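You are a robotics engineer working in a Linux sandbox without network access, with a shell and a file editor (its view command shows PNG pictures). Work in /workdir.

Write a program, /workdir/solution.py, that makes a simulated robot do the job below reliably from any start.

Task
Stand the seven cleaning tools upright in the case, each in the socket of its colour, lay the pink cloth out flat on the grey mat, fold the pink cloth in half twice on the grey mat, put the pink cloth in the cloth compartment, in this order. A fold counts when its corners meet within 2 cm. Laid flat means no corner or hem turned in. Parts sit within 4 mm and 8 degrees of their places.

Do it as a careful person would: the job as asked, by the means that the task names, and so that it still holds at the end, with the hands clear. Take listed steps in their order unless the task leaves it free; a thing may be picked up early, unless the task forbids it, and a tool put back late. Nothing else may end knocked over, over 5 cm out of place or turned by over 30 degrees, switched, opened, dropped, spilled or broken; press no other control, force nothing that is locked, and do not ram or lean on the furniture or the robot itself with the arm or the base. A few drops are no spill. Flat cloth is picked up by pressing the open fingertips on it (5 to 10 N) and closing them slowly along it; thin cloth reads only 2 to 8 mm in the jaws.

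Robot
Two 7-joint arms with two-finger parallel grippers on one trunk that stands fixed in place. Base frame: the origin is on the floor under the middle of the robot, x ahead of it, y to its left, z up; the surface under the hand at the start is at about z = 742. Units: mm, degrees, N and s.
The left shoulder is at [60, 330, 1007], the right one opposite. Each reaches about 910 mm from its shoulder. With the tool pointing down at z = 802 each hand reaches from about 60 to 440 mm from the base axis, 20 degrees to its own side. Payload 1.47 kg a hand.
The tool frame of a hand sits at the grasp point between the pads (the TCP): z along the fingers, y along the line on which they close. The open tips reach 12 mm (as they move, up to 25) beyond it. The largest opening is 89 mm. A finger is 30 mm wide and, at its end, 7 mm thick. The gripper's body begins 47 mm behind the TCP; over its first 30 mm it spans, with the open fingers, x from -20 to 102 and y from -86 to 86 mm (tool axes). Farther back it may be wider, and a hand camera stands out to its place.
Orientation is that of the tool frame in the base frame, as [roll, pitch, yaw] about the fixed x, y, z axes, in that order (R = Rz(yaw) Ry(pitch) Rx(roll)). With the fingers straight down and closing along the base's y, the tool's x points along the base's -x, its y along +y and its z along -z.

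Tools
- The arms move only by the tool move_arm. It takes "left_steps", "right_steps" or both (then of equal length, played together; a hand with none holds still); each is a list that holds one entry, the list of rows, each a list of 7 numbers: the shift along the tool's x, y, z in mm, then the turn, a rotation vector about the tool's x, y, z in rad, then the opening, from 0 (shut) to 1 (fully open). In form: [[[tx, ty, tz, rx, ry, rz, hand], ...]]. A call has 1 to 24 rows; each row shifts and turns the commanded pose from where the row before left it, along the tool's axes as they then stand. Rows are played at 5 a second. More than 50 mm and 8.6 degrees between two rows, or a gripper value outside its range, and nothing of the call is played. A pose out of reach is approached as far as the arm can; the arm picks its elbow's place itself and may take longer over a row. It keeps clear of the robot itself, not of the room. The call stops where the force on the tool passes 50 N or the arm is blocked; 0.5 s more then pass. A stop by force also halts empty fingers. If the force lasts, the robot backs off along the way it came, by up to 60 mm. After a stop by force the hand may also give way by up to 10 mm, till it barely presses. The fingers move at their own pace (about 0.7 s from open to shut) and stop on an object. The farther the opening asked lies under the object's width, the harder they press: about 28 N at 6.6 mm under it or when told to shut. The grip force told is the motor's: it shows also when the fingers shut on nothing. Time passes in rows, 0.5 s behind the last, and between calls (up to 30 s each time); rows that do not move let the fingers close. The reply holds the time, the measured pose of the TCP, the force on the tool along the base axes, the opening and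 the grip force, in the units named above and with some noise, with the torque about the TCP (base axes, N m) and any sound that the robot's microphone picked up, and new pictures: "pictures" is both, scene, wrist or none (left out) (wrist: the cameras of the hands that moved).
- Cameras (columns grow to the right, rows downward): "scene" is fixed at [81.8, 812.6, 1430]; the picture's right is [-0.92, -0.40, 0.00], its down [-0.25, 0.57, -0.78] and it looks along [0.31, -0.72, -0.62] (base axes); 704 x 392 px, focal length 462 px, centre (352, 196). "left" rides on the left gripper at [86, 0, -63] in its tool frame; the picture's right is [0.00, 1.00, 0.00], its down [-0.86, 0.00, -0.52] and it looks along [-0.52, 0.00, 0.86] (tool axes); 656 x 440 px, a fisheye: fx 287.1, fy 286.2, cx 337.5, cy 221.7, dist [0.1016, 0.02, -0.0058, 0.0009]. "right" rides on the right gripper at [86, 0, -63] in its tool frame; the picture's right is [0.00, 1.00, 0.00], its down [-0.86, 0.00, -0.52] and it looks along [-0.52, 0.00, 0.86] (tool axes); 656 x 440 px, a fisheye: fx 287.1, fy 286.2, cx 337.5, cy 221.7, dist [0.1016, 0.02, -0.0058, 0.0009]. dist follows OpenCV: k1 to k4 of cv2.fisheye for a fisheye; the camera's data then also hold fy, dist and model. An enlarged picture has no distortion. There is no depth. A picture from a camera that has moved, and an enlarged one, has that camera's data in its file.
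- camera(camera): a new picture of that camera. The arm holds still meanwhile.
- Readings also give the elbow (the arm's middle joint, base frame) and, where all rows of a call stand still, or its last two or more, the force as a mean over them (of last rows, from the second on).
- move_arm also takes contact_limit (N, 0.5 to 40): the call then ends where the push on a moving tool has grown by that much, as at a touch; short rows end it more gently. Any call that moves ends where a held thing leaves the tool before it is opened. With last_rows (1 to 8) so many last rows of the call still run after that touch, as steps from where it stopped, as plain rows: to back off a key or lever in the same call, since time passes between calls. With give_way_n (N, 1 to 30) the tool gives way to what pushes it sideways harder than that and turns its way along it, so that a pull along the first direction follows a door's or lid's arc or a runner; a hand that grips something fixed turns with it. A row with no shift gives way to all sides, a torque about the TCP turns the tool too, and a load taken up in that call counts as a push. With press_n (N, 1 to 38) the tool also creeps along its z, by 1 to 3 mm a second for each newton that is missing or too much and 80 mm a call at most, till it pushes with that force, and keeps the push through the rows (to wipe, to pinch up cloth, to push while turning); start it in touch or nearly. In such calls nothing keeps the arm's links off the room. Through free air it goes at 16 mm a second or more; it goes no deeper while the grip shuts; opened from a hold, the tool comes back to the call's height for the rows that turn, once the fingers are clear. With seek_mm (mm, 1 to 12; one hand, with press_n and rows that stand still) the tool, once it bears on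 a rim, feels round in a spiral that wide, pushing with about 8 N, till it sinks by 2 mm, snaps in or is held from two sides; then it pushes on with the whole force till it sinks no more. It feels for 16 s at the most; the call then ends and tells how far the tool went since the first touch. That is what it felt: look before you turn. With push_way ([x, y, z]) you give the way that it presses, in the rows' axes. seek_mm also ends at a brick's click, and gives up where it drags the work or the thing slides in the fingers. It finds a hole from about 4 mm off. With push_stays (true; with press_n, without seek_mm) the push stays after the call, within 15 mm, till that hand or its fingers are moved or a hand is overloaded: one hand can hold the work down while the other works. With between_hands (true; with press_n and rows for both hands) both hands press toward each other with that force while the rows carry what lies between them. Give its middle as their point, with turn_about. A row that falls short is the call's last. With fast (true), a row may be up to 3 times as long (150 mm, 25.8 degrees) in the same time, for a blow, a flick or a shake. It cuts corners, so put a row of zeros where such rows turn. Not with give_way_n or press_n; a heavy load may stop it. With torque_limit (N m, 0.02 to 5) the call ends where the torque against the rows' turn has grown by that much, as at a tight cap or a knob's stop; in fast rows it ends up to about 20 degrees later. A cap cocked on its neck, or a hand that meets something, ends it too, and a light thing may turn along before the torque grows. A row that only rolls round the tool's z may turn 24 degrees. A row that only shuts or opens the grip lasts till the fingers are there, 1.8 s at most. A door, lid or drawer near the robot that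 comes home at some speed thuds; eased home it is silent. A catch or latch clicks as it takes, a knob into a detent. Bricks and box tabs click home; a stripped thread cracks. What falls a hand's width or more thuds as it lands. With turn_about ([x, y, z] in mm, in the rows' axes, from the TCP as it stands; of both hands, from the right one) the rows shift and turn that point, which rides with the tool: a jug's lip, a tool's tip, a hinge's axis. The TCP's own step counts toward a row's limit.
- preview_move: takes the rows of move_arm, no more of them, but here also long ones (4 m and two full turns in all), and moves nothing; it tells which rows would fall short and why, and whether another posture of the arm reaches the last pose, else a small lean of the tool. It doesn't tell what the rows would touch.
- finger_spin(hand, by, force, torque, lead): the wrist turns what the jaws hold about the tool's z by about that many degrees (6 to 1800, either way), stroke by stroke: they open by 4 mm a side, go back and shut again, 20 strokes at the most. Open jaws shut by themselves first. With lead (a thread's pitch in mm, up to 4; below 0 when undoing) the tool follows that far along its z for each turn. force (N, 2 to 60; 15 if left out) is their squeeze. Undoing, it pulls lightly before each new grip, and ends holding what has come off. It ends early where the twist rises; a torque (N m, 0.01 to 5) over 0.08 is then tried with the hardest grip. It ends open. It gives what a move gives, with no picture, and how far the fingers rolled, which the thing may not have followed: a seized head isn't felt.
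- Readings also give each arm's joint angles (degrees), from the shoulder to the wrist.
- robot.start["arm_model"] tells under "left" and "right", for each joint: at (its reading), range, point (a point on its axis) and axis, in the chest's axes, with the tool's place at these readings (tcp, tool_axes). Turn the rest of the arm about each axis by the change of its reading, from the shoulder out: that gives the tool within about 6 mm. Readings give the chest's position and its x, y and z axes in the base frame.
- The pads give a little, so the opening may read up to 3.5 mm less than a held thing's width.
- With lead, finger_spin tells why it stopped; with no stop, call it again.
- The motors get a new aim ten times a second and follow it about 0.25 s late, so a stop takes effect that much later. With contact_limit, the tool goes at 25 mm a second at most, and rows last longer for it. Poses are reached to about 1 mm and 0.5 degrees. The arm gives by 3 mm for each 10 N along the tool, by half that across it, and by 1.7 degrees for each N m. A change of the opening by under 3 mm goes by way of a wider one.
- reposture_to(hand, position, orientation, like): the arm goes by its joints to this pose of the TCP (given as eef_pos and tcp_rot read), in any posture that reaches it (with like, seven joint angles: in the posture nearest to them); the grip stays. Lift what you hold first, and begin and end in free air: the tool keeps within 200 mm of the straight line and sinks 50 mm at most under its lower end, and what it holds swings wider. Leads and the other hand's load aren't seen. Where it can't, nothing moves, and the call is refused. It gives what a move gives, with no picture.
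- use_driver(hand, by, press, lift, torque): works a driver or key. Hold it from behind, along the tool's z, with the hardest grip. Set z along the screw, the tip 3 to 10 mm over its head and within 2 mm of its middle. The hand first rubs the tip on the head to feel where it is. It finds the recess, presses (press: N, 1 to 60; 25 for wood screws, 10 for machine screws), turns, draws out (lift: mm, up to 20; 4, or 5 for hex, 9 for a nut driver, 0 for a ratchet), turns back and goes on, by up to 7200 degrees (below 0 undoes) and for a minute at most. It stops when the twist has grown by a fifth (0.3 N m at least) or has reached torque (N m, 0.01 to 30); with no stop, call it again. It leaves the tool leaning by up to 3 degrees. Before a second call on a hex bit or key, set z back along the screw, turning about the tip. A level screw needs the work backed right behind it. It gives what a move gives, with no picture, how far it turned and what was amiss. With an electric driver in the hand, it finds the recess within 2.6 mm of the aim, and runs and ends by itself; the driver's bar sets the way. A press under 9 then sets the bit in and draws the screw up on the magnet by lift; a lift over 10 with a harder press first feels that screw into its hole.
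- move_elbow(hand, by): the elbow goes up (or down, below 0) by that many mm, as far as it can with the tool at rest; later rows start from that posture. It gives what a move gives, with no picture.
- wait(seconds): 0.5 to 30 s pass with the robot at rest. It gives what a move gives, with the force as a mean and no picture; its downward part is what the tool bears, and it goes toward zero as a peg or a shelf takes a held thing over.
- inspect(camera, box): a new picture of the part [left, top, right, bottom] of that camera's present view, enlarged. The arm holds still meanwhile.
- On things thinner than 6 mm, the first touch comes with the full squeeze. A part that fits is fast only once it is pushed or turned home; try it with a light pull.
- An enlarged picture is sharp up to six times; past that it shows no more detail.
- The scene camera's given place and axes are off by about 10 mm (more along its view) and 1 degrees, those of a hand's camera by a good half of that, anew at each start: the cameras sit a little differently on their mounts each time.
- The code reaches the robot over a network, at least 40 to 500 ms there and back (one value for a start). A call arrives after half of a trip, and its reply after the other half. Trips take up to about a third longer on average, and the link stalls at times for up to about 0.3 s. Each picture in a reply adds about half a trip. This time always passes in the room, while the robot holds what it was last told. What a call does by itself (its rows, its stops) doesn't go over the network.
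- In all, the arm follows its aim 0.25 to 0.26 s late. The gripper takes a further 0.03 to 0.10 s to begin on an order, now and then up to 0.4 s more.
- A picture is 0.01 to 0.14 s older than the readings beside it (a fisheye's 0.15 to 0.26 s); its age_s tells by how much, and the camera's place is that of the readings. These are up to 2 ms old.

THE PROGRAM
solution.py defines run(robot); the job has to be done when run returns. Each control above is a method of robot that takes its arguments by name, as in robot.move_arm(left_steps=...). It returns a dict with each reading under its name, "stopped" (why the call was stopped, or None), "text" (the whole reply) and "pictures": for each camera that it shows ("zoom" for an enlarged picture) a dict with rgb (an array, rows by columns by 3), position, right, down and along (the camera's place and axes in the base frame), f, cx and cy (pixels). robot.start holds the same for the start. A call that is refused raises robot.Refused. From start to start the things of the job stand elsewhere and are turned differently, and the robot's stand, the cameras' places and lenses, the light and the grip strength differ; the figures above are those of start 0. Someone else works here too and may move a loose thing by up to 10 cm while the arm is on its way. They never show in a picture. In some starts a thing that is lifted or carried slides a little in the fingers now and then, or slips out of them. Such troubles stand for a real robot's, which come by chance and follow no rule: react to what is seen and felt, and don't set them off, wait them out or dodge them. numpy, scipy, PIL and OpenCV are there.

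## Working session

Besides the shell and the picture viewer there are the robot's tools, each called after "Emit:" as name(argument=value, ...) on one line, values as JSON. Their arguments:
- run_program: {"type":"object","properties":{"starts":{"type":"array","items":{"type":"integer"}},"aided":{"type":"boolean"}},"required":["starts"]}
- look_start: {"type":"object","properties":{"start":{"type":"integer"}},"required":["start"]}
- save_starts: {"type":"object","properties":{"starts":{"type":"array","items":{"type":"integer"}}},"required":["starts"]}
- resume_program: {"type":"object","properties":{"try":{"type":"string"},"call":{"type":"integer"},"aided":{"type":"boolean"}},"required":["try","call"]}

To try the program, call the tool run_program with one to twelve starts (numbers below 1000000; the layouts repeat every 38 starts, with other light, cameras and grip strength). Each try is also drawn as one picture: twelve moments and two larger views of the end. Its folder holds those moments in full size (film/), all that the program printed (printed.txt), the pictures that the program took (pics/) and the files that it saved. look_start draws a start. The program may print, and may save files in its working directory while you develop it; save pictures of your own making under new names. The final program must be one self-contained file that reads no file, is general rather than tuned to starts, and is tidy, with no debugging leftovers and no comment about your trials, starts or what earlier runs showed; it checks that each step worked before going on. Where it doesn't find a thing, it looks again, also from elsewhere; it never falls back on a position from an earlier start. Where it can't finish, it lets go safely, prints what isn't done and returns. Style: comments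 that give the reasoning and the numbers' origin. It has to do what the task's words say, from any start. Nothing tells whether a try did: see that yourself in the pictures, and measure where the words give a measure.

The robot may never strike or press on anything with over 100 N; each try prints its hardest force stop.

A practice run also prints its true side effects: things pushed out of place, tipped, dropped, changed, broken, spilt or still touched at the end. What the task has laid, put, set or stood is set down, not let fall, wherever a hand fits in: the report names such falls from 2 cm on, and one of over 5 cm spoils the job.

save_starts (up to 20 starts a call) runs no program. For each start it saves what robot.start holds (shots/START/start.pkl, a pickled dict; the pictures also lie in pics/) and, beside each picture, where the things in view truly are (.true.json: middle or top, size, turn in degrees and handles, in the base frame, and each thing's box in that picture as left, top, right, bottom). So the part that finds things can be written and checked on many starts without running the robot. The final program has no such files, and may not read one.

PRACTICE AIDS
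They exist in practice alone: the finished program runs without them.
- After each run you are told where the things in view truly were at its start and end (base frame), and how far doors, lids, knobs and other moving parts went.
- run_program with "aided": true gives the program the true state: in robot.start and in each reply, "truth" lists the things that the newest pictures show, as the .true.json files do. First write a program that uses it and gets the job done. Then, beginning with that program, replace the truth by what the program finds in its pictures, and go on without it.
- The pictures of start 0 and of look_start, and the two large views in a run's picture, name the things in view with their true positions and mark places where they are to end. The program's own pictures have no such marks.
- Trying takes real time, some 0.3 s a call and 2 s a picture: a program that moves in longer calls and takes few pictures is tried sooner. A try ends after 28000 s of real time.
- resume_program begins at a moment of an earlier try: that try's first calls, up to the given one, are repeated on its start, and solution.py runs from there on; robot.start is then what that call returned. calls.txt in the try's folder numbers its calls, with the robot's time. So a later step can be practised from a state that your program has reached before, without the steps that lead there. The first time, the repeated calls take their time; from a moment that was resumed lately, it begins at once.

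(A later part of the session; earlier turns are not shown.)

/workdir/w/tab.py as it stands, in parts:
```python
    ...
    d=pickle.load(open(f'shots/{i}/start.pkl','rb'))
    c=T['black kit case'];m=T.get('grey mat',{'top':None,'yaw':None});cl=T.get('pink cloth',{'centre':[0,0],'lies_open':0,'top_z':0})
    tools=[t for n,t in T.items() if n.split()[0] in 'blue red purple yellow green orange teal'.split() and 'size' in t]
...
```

View /workdir/w/m_left0.png

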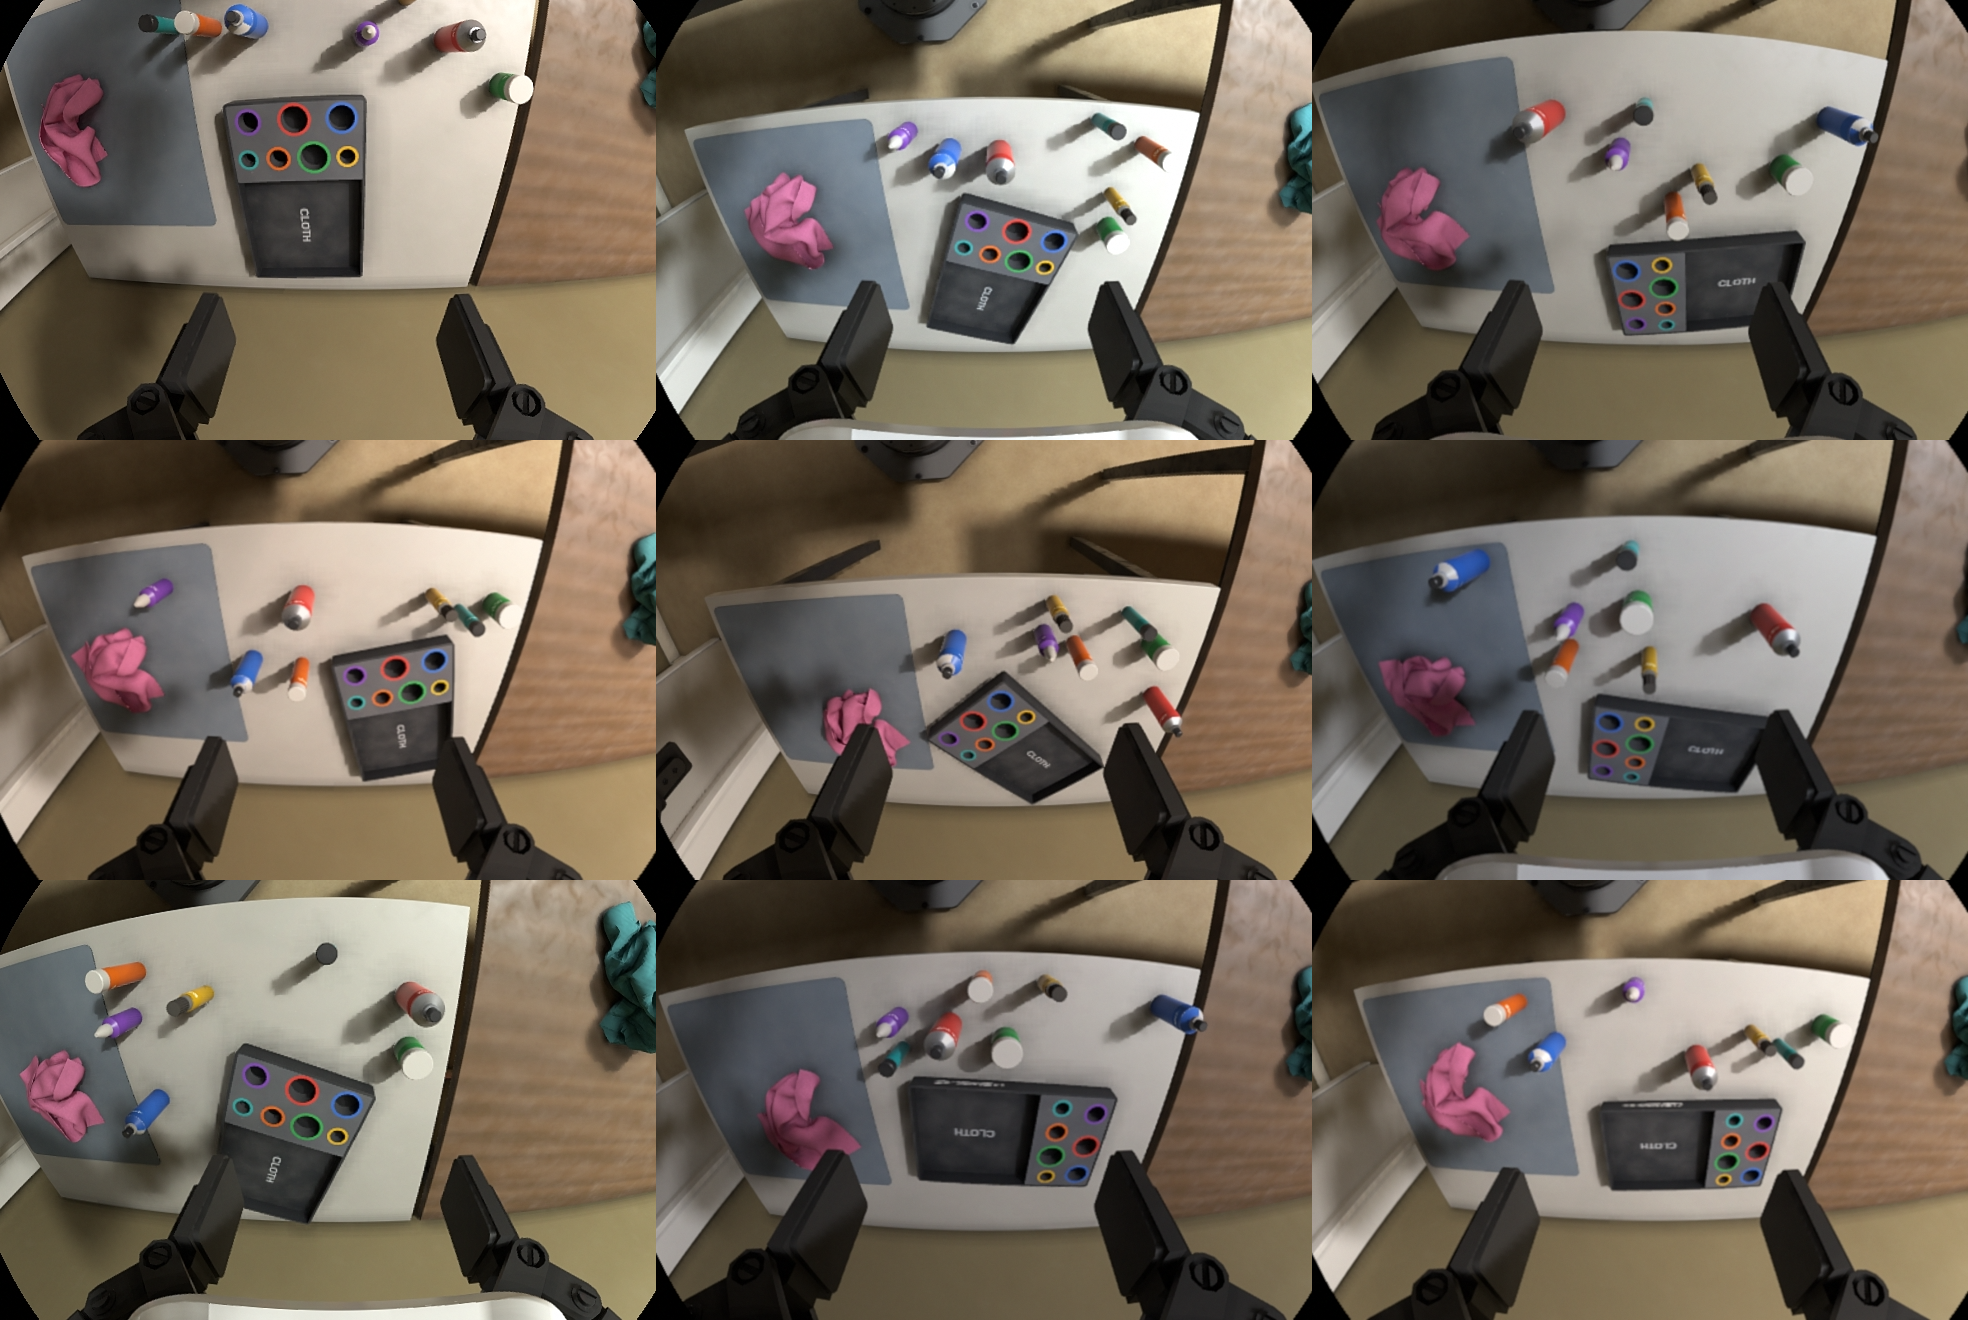

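```bash
cd /workdir; cat > solution.py <<'E'
import numpy as np, time, pickle
from scipy.spatial.transform import Rotation as Rot
def RR(rpy): return Rot.from_euler('xyz',rpy,degrees=True).as_matrix()
def aim(head,tilt):
    # camera on the far/top side
    return Rot.from_euler('z',head,degrees=True).as_matrix()@Rot.from_euler('y',-tilt,degrees=True).as_matrix()@np.diag([1.,-1,-1])
class B:
    def __init__(s,robot): s.r=robot; s.s=robot.start; s.op={'left':1,'right':1}
    def pose(s,h): return np.array(s.s[h+'_eef_pos']),RR(s.s[h+'_tcp_rot'])
    def go(s,h,p,R=None,op=None,step=45,**kw):
        p0,R0=s.pose(h); R=R0 if R is None else R; p=np.array(p,float)
        if op is not None: s.op[h]=op
        w=Rot.from_matrix(R0.T@R).as_rotvec()
        n=int(max(1,np.ceil(np.linalg.norm(p-p0)/step),np.ceil(np.degrees(np.linalg.norm(w))/8.4)))
        rows=[]
        for i in range(n):
            Ri=R0@Rot.from_rotvec(w*i/n).as_matrix()
            rows.append([*map(float,Ri.T@(p-p0)/n),*map(float,w/n),s.op[h]])
        for k in range(0,n,24):
            t=time.time(); t0=s.s['time_s']
            s.s=s.r.move_arm(**{h+'_steps':[rows[k:k+24]]},**kw)
            print(h,'rows',len(rows[k:k+24]),'real %.1f sim %.1f'%(time.time()-t,s.s['time_s']-t0),'err',np.round(s.pose(h)[0]-p,1),s.s['stopped'],s.s[h+'_joint angles'],s.s[h+'_force'],s.s[h+'_finger_gap'])
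            if s.s['stopped']: break
    def cam(s,c):
        t=time.time(); r=s.r.camera(camera=c); print('cam',c,'%.1f'%(time.time()-t)); return r
def run(robot):
    b=B(robot)
    T={t['name']:t for t in robot.start['truth']} if isinstance(robot.start['truth'],list) else print(robot.start['truth'])
    t=time.time()
    b.s=robot.reposture_to(hand='left',position=[400,180,950],orientation=[180,0,0],like=[64,-23,-40,114,-14,83,0]); print(time.time()-t,b.s['text'])
    t=time.time()
    b.s=robot.reposture_to(hand='right',position=[400,-200,950],orientation=[180,0,0],like=[85,-22,-50,112,-17,82,0]); print(time.time()-t,b.s['text'])
    b.go('left',[430,180,880],aim(0,25))
    r=b.cam('left'); print(r['text'], r.keys())
    t=time.time(); r=robot.inspect(camera='left',box=[200,100,460,300]); print(time.time()-t, r['text'],{k:(v if k!='rgb' else v.shape) for k,v in r['pictures']['zoom'].items()})
    b.go('left',[430,180,880],aim(0,25),op=0)
    b.cam('left')
    b.go('left',[430,180,880],aim(0,25),op=0.5)
    b.cam('left')
    c=T['pink cloth']['centre']
    b.go('right',[c[0],c[1],900],aim(0,25))
    b.cam('right')
    b.go('right',[c[0],c[1],830],aim(0,0),op=0.6)
    b.go('right',[c[0],c[1],750],aim(0,0),contact_limit=5)
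    print(b.s['text'])
    b.cam('right')
    b.go('right',b.pose('right')[0],op=0)
    print(b.s['text'])
    b.go('right',[400,-150,1180])
    b.go('left',[400,150,1000],aim(-90,100),op=1)
    r=b.cam('left'); print(r['truth'])
    r=b.cam('scene')
    r=b.cam('right')
E
```

```text
(no output)
```

Emit:
run_program(starts=[0], aided=true)

```text
start 0: the program ran to its end; ended at 27 s after 20 calls; force stops 0; side effects: kit cloth is still touched; picture: runs/003_start0/film.png
truly, at the start (base frame, mm): black kit case middle [540.0, 179.0, 755.0], turned 2.0 degrees; blue screen spray middle [298.0, 127.0, 788.0], turned -58.0 degrees; red air duster middle [310.0, 374.0, 792.0], turned -61.0 degrees; purple dropper bottle middle [314.0, 265.0, 779.0], turned 150.0 degrees; yellow keyboard brush middle [262.0, 317.0, 783.0], turned -74.0 degrees; green gel pot middle [362.0, 463.0, 768.0], turned -102.0 degrees; orange swab tube middle [295.0, 69.0, 782.0], turned -18.0 degrees; teal lens pen middle [287.0, 18.0, 780.0], turned -5.0 degrees; pink cloth middle [400.0, -199.0, 762.0], its own corners [[334.0, -134.0, 757.0], [370.0, -204.0, 743.0], [356.0, -232.0, 774.0], [461.0, -152.0, 743.0]], 22% lying open; grey mat top [410.0, -155.0, 742.0], turned -90.0 degrees; cloth compartment top [595.0, 181.0, 746.0], turned 2.0 degrees
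truly, at the end (base frame, mm): black kit case middle [540.0, 179.0, 755.0], turned 2.0 degrees; blue screen spray middle [298.0, 127.0, 788.0], turned -58.0 degrees; red air duster middle [310.0, 374.0, 792.0], turned -61.0 degrees; purple dropper bottle middle [314.0, 265.0, 779.0], turned 150.0 degrees; yellow keyboard brush middle [262.0, 317.0, 783.0], turned -74.0 degrees; green gel pot middle [362.0, 463.0, 768.0], turned -102.0 degrees; orange swab tube middle [295.0, 69.0, 782.0], turned -18.0 degrees; teal lens pen middle [287.0, 18.0, 780.0], turned -5.0 degrees; pink cloth middle [396.0, -147.0, 1142.0], its own corners [[366.0, -67.0, 1147.0], [372.0, -155.0, 1099.0], [354.0, -182.0, 1146.0], [429.0, -103.0, 1116.0]], 19% lying open; grey mat top [410.0, -155.0, 742.0], turned -90.0 degrees; cloth compartment top [595.0, 181.0, 746.0], turned 2.0 degrees; light switch rocker middle [736.0, -330.0, 1143.0], turned to 7.0 degrees (shut -7.0, open 7.0)
truly, parts that move: light switch rocker turns from -7 (shut) to 7 (open) degrees: 7 at the start, 7 to 7 on the way, 7 at the end
p: 9.1
right_grasp_force: 28.0
right_joint angles: [51.4, 4.2, -29.8, 151.1, 4.8, 24.8, 17.5]
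right_elbow: [121.3, -294.2, 1293.4]
right joints allow a turn about the tool's z of: [160.0, -190.0]
chest position: [-0.2, 0.0, 1007.0]
chest axes: [[1.0, 0.0, 0.0001], [0.0, 1.0, 0.0], [-0.0001, 0.0, 1.0]]
right rows 10 real 13.6 sim 2.6 err [-1.3  1.1 -4. ] None [51.6, -15.5, -18.6, 97.4, -5.0, 97.2, 33.0] [0.7, 1.0, -0.3] 7.6
left rows 14 real 11.6 sim 3.5 err [-0.5 -0.5 -0.1] None [76.5, -115.6, -103.0, 152.3, -27.3, 41.2, -76.1] [0.4, -1.2, -0.6] 89.1
cam left 1.8
[{'name': 'black kit case', 'centre': [540.0, 179.0, 755.0], 'size': [298.0, 188.0, 30.0], 'yaw': 2.0, 'tilt': 0, 'foot_top_z': [740.0, 770.0]}, {'name': 'blue screen spray', 'centre': [298.0, 127.0, 788.0], 'size': [32.0, 32.0, 97.0], 'yaw': -58.0, 'tilt': 0, 'foot_top_z': [740.0, 837.0]}, {'name': 'red air duster', 'centre': [310.0, 374.0, 792.0], 'size': [34.0, 34.0, 105.0], 'yaw': -61.0, 'tilt': 0, 'foot_top_z': [740.0, 845.0]}, {'name': 'purple dropper bottle', 'centre': [314.0, 265.0, 779.0], 'size': [26.0, 26.0, 79.0], 'yaw': 150.0, 'tilt': 0, 'foot_top_z': [740.0, 819.0]}, {'name': 'yellow keyboard brush', 'centre': [262.0, 317.0, 783.0], 'size': [20.0, 20.0, 86.0], 'yaw': -74.0, 'tilt': 0, 'foot_top_z': [740.0, 826.0]}, {'name': 'green gel pot', 'centre': [362.0, 463.0, 768.0], 'size': [37.0, 37.0, 56.0], 'yaw': -102.0, 'tilt': 0, 'foot_top_z': [740.0, 796.0]}, {'name': 'orange swab tube', 'centre': [295.0, 69.0, 782.0], 'size': [25.0, 25.0, 84.0], 'yaw': -18.0, 'tilt': 0, 'foot_top_z': [740.0, 824.0]}, {'name': 'teal lens pen', 'centre': [287.0, 18.0, 780.0], 'size': [20.0, 20.0, 76.0], 'yaw': -5.0, 'tilt': 0, 'foot_top_z': [742.0, 818.0]}, {'name': 'pink cloth', 'centre': [396.0, -147.0, 1142.0], 'corners': [[309.0, -156.0, 1112.0], [489.0, -164.0, 1153.0], [496.0, -128.0, 1142.0], [367.0, -67.0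, 1147.0]], 'top_z': 1188.0, 'own_corners': [[367.0, -67.0, 1147.0], [372.0, -155.0, 1099.0], [354.0, -182.0, 1146.0], [429.0, -103.0, 1116.0]], 'lies_open': 0.19}, {'name': 'grey mat', 'top': [410.0, -155.0, 742.0], 'size': [360.0, 380.0], 'yaw': -90.0}, {'name': 'cloth compartment', 'top': [595.0, 181.0, 746.0], 'size': [180.0, 180.0], 'yaw': 2.0}, {'name': 'light switch rocker', 'centre': [736.0, -330.0, 1143.0], 'handles': [[737.0, -330.0, 1123.0]], 'moves': 'turns', 'axis': [0.0, -1.0, 0.0], 'pivot': [737.0, -330.0, 1143.0], 'now': 7.0, 'shut_open': [-7.0, 7.0]}]
cam scene 1.3
cam right 1.8
```

```bash
cd /workdir; ls -R runs/003_start0; cat runs/003_start0/calls.txt | cut -c1-200; grep -v "^\[{" runs/003_start0/printed.txt | grep -E "rows|cam |^[0-9]|allow|zoom|position'" | cut -c1-600
```

```text
runs/003_start0:
calls.txt
film
film.png
pics
printed.txt
solution.py

runs/003_start0/film:
00_0s.png
01_8s.png
02_8s.png
03_15s.png
04_15s.png
05_21s.png
06_21s.png
07_27s.png
08_27s.png
09_27s.png
10_27s.png
11_27s.png

runs/003_start0/pics:
000_left.json
000_left.png
000_right.json
000_right.png
000_scene.json
000_scene.png
005_left.json
005_left.png
006_zoom.json
006_zoom.png
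008_left.json
008_left.png
010_left.json
010_left.png
012_right.json
012_right.png
016_right.json
016_right.png
022_left.json
022_left.png
023_scene.json
023_scene.png
024_right.json
024_right.png
1 4.3 s reposture_to
2 8.4 s reposture_to
3 9.6 s move_arm
4 9.7 s camera
5 9.9 s inspect
6 10.8 s move_arm
7 10.9 s camera
8 11.8 s move_arm
9 11.9 s camera
10 13.2 s move_arm
11 13.3 s camera
12 14.6 s move_arm
13 18.1 s move_arm
14 18.2 s camera
15 20.8 s move_arm
16 23.4 s move_arm
17 26.9 s move_arm
18 27.0 s camera
19 27.2 s camera
20 27.4 s camera
3.180255174636841 time_s: 4.3
2.2171010971069336 time_s: 8.4
left rows 3 real 1.0 sim 1.2 err [-0.6  0.1  1. ] None [20.6, -17.1, 2.1, 158.2, -28.7, 18.0, 48.4] [0.5, -0.1, 0.0] 88.8
cam left 1.0
0.8639552593231201 2.30 times; it has an f, cx and cy of its own {'position': array([481.6, 181.4, 973.9]), 'right': array([-2.2e-03, -1.0e+00,  9.0e-04]), 'down': array([-0.9938,  0.0023,  0.111 ]), 'along': array([-1.110e-01, -5.000e-04, -9.938e-01]), 'f': 660.2, 'cx': 348.8, 'cy': 385.7, 'age_s': 0.194, 'rgb': (656, 656, 3)}
left rows 1 real 0.6 sim 1.2 err [ 0.5  0.5 -0.6] None [19.6, -16.7, 2.8, 158.3, -30.1, 17.2, 49.6] [-0.1, -0.1, -0.3] 4.0
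cam left 1.0
left rows 1 real 0.7 sim 1.0 err [-0.4 -0.4 -0.3] None [19.8, -16.8, 2.8, 158.3, -29.8, 17.4, 49.6] [-0.3, -0.7, 0.4] 44.7
cam left 0.9
right rows 3 real 0.8 sim 1.4 err [-0.7 -0.2  2. ] None [36.6, -29.4, -14.9, 162.5, -37.8, 27.6, 53.2] [-1.2, 0.9, 0.6] 88.8
cam right 1.0
right rows 3 real 1.0 sim 1.4 err [ 0.2 -0.1 -1.1] None [51.4, -6.9, -30.9, 149.2, -5.6, 37.0, 25.4] [-0.5, -0.1, -0.1] 52.7
right rows 2 real 8.9 sim 3.5 err [ 0.7 -0.6 19.4] stopped in row 2 (right hand): the force on the tool changed by as much as was asked; the commanded pose now lies on the row's line, as far along as the tool got [51.6, 5.2, -29.6, 150.8, 5.4, 24.9, 17.1] [0.7, -0.1, 2.0] 52.7
right joints allow a turn about the tool's z of: [160.0, -190.0]
cam right 1.6
right rows 1 real 9.8 sim 2.7 err [ 0.8 -1.   3.8] None [51.4, 4.2, -29.8, 151.1, 4.8, 24.8, 17.5] [0.8, -1.4, 9.0] 9.1
right joints allow a turn about the tool's z of: [160.0, -190.0]
right rows 10 real 13.6 sim 2.6 err [-1.3  1.1 -4. ] None [51.6, -15.5, -18.6, 97.4, -5.0, 97.2, 33.0] [0.7, 1.0, -0.3] 7.6
left rows 14 real 11.6 sim 3.5 err [-0.5 -0.5 -0.1] None [76.5, -115.6, -103.0, 152.3, -27.3, 41.2, -76.1] [0.4, -1.2, -0.6] 89.1
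cam left 1.8
cam scene 1.3
cam right 1.8
```

View /workdir/runs/003_start0/film.png

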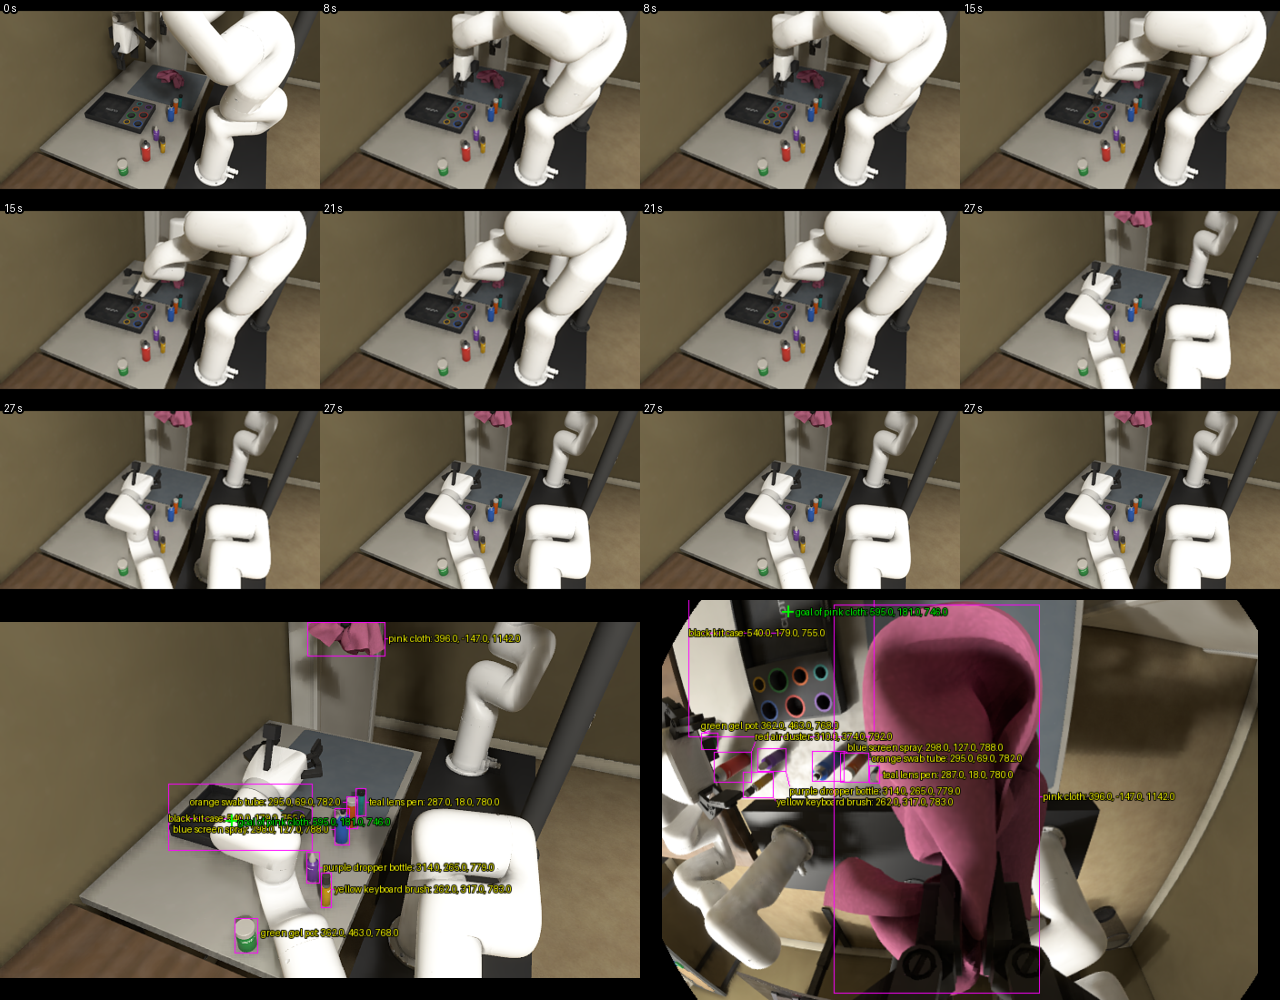

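```bash
cd /workdir; cat > w/mont.py <<'E'
import sys
from PIL import Image, ImageDraw
def mont(files,out,cols=3,w=656):
    ims=[Image.open(f).convert('RGB') for f in files]
    ims=[im.resize((w,int(im.size[1]*w/im.size[0])),Image.LANCZOS) if im.size[0]!=w else im for im in ims]
    rows=[ims[i:i+cols] for i in range(0,len(ims),cols)]
    H=[max(i.size[1] for i in r) for r in rows]
    M=Image.new('RGB',(w*min(cols,len(ims)),sum(H)));d=ImageDraw.Draw(M)
    for i,im in enumerate(ims):
        x,y=(i%cols)*w,sum(H[:i//cols]); M.paste(im,(x,y)); d.text((x+3,y+3),'/'.join(files[i].split('/')[-3:]).replace('pics/','').replace('runs/','')[:-4],fill=(255,255,0))
    M.save(out)
if __name__=='__main__':
    mont(sys.argv[4:],sys.argv[1],int(sys.argv[2]),int(sys.argv[3]))
E
P=runs/003_start0/pics; python3 w/mont.py w/a.png 3 656 $P/005_left.png $P/008_left.png $P/012_right.png $P/016_right.png $P/022_left.png $P/006_zoom.png
```

```text
(no output)
```

View /workdir/w/a.png

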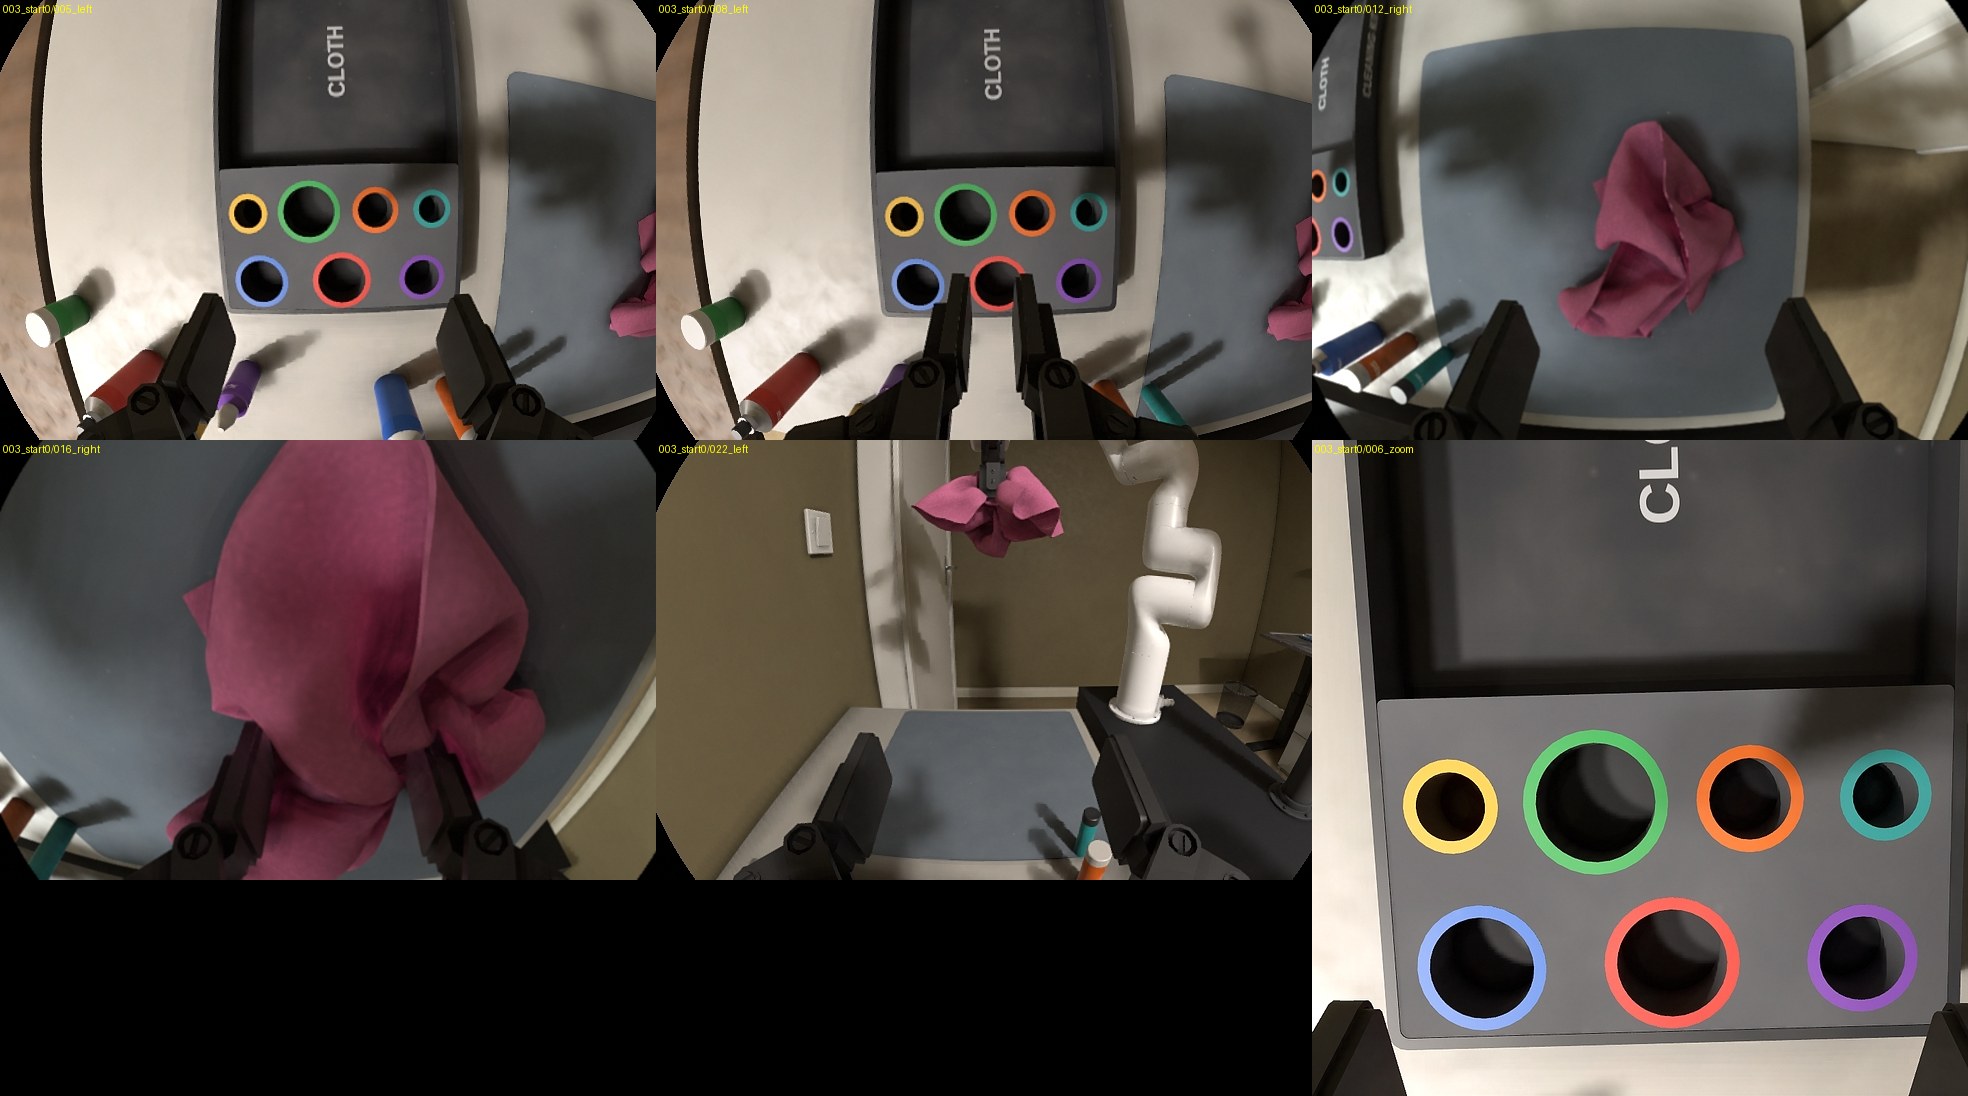

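```bash
cd /workdir; mkdir -p src; cat > w/lib0.py <<'E'
import numpy as np, time, pickle, json, cv2
from scipy.spatial.transform import Rotation as Rot
FLIP=np.diag([1.,-1,-1])
def unit(a): return np.array([np.cos(np.radians(a)),np.sin(np.radians(a))])
def ang(v): return np.degrees(np.arctan2(v[1],v[0]))
def wrap(a,c=0,per=360): return (a-c+per/2)%per-per/2+c
def P(p,yaw=0,tilt=0,head=None):
    return np.array([*p,*(tilt*unit(yaw if head is None else head)),yaw],float)
def rot(q):
    return Rot.from_rotvec([q[4],-q[3],0],degrees=True).as_matrix()@Rot.from_euler('z',q[5],degrees=True).as_matrix()@FLIP
SH={'left':np.array([60,330,1007.]),'right':np.array([60,-330,1007.])}
class B:
    def __init__(s,robot):
        s.r=robot; s.s=robot.start
        if 'left_eef_pos' not in s.s: s.s=robot.wait(seconds=0.5)
        s.op={h:(0 if s.s[h+'_grasp_force']>5 else min(89,s.s[h+'_finger_gap'])) for h in SH}; s.n=0; s.T={}
        s.note(robot.start)
    def note(s,r):
        for t in r.get('truth') or []: s.T[t['name']]=t
    def q(s,h):
        R=Rot.from_euler('xyz',s.s[h+'_tcp_rot'],degrees=True).as_matrix(); z=R[:,2]; p=np.array(s.s[h+'_eef_pos'])
        lean=np.degrees(np.arccos(np.clip(-z[2],-1,1)))*unit(ang(z))
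        x=Rot.from_rotvec([lean[1],-lean[0],0],degrees=True).inv().apply(R[:,0])
        return np.array([*p,*lean,wrap(ang(x),ang(p-SH[h]))])
    def rows(s,legs,step=45,turn=8):
        # legs: list of dict hand->(q, op) ; optional 'n','step'
        hands=[h for h in SH if any(h in l for l in legs)]
        cur={h:np.r_[s.q(h),s.op[h]] for h in hands}; out={h:[] for h in hands}
        for l in legs:
            to={}
            for h in hands:
                v=l.get(h); to[h]=cur[h].copy()
                if v is not None:
                    if np.ndim(v)==0: to[h][6]=v
                    else: to[h][:len(v)]=v
            n=int(np.ceil(max([l.get('n',1)]+[max(np.linalg.norm((to[h]-cur[h])[:3])/l.get('step',step),(np.linalg.norm((to[h]-cur[h])[3:5])+abs((to[h]-cur[h])[5]))/turn) for h in hands])))
            for h in hands:
                qs=np.linspace(cur[h],to[h],n+1)
                for a,b in zip(qs,qs[1:]):
                    Ra=rot(a); out[h].append([*map(float,Ra.T@(b-a)[:3]),*map(float,np.round(Rot.from_matrix(Ra.T@rot(b)).as_rotvec(),9)),float(np.clip(b[6]/89,0,1))])
                cur[h]=to[h]
        for h in hands: s.op[h]=cur[h][6]
        return out
    def go(s,*legs,step=45,**kw):
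        out=s.rows(legs,step,24 if kw.get('fast') else 8); n=len(next(iter(out.values())))
        for k in range(0,n,24):
            t=time.time(); t0=s.s['time_s']
            s.s=s.r.move_arm(**{h+'_steps':[r[k:k+24]] for h,r in out.items()},**kw); s.n+=1
            print('#%d rows %d real %.1f sim %.1f'%(s.n,min(24,n-k),time.time()-t,s.s['time_s']-t0),*[(h,np.round(s.q(h),1).tolist(),'F',s.s[h+'_force'],'gap',s.s[h+'_finger_gap'],'J',np.round(s.s[h+'_joint angles']).astype(int).tolist()) for h in out],s.s['stopped'] or '')
            if s.s['stopped']: return False
        return True
    def cam(s,c):
        r=s.r.camera(camera=c); s.n+=1; s.note(r); print('#%d cam'%s.n,c,s.T['pink cloth']['own_corners'],s.T['pink cloth']['lies_open']); return r['pictures'][c]
    def zoom(s,c,box):
        r=s.r.inspect(camera=c,box=[int(v) for v in box]); s.n+=1; return r['pictures']['zoom']
    def zoomat(s,c,pic,pts,m=10):
        uv=proj(pic,pts); lo=np.maximum(uv.min(0)-m,0); hi=np.minimum(uv.max(0)+m,[655,439]); return s.zoom(c,[*lo,*hi])
def proj(c,X):
    d=(np.atleast_2d(X)-np.array(c['position']))@np.array([c['right'],c['down'],c['along']]).T
    if c.get('model')=='fisheye':
        r=np.hypot(d[:,0],d[:,1])+1e-9; th=np.arctan2(r,d[:,2]); k=c['dist']; m=th*(1+k[0]*th**2+k[1]*th**4+k[2]*th**6+k[3]*th**8)/r
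    else: m=1/d[:,2]
    return np.c_[c['cx']+c['f']*m*d[:,0],c['cy']+c.get('fy',c['f'])*m*d[:,1]]
E
cat w/lib0.py - > solution.py <<'E'
def run(robot):
    b=B(robot); cl=b.T['pink cloth']; c=np.array(cl['centre']); m=np.array(b.T['grey mat']['top'])
    b.go({'right':P([c[0]-50,c[1],930],0,25),'left':P([m[0]-100,m[1]+280,1080],-75,80)})
    pic=b.cam('right'); b.zoomat('right',pic,cl['corners'],25)
    oc=np.array(cl['own_corners']); k=np.argmax(np.linalg.norm(oc[:,:2]-c[:2],axis=1))
    b.zoomat('right',pic,oc[k],55)
    d=oc[k,:2]-c[:2]; d/=np.linalg.norm(d); g=oc[k,:2]-22*d; yaw=wrap(ang(d),10,180)
    b.go({'right':[*P([*g,840],yaw),40]},{'right':P([*g,785],yaw)})
    b.go({'right':P([*g,755],yaw)},contact_limit=5)
    b.cam('right')
    b.go({'right':40,'n':2},{'right':0,'n':6},{'right':0},press_n=7)
    print(b.s['text'])
    b.cam('right')
    h=[m[0]-50,m[1],1250]
    b.go({'right':P([*g,900],yaw)},{'right':P(h,-60)})
    for y in (-60,0,60,120):
        b.go({'right':P(h,y)})
        pic=b.cam('left')
        b.zoomat('left',pic,b.T['pink cloth']['own_corners'],50)
    b.cam('right')
E
```

```text
(no output)
```

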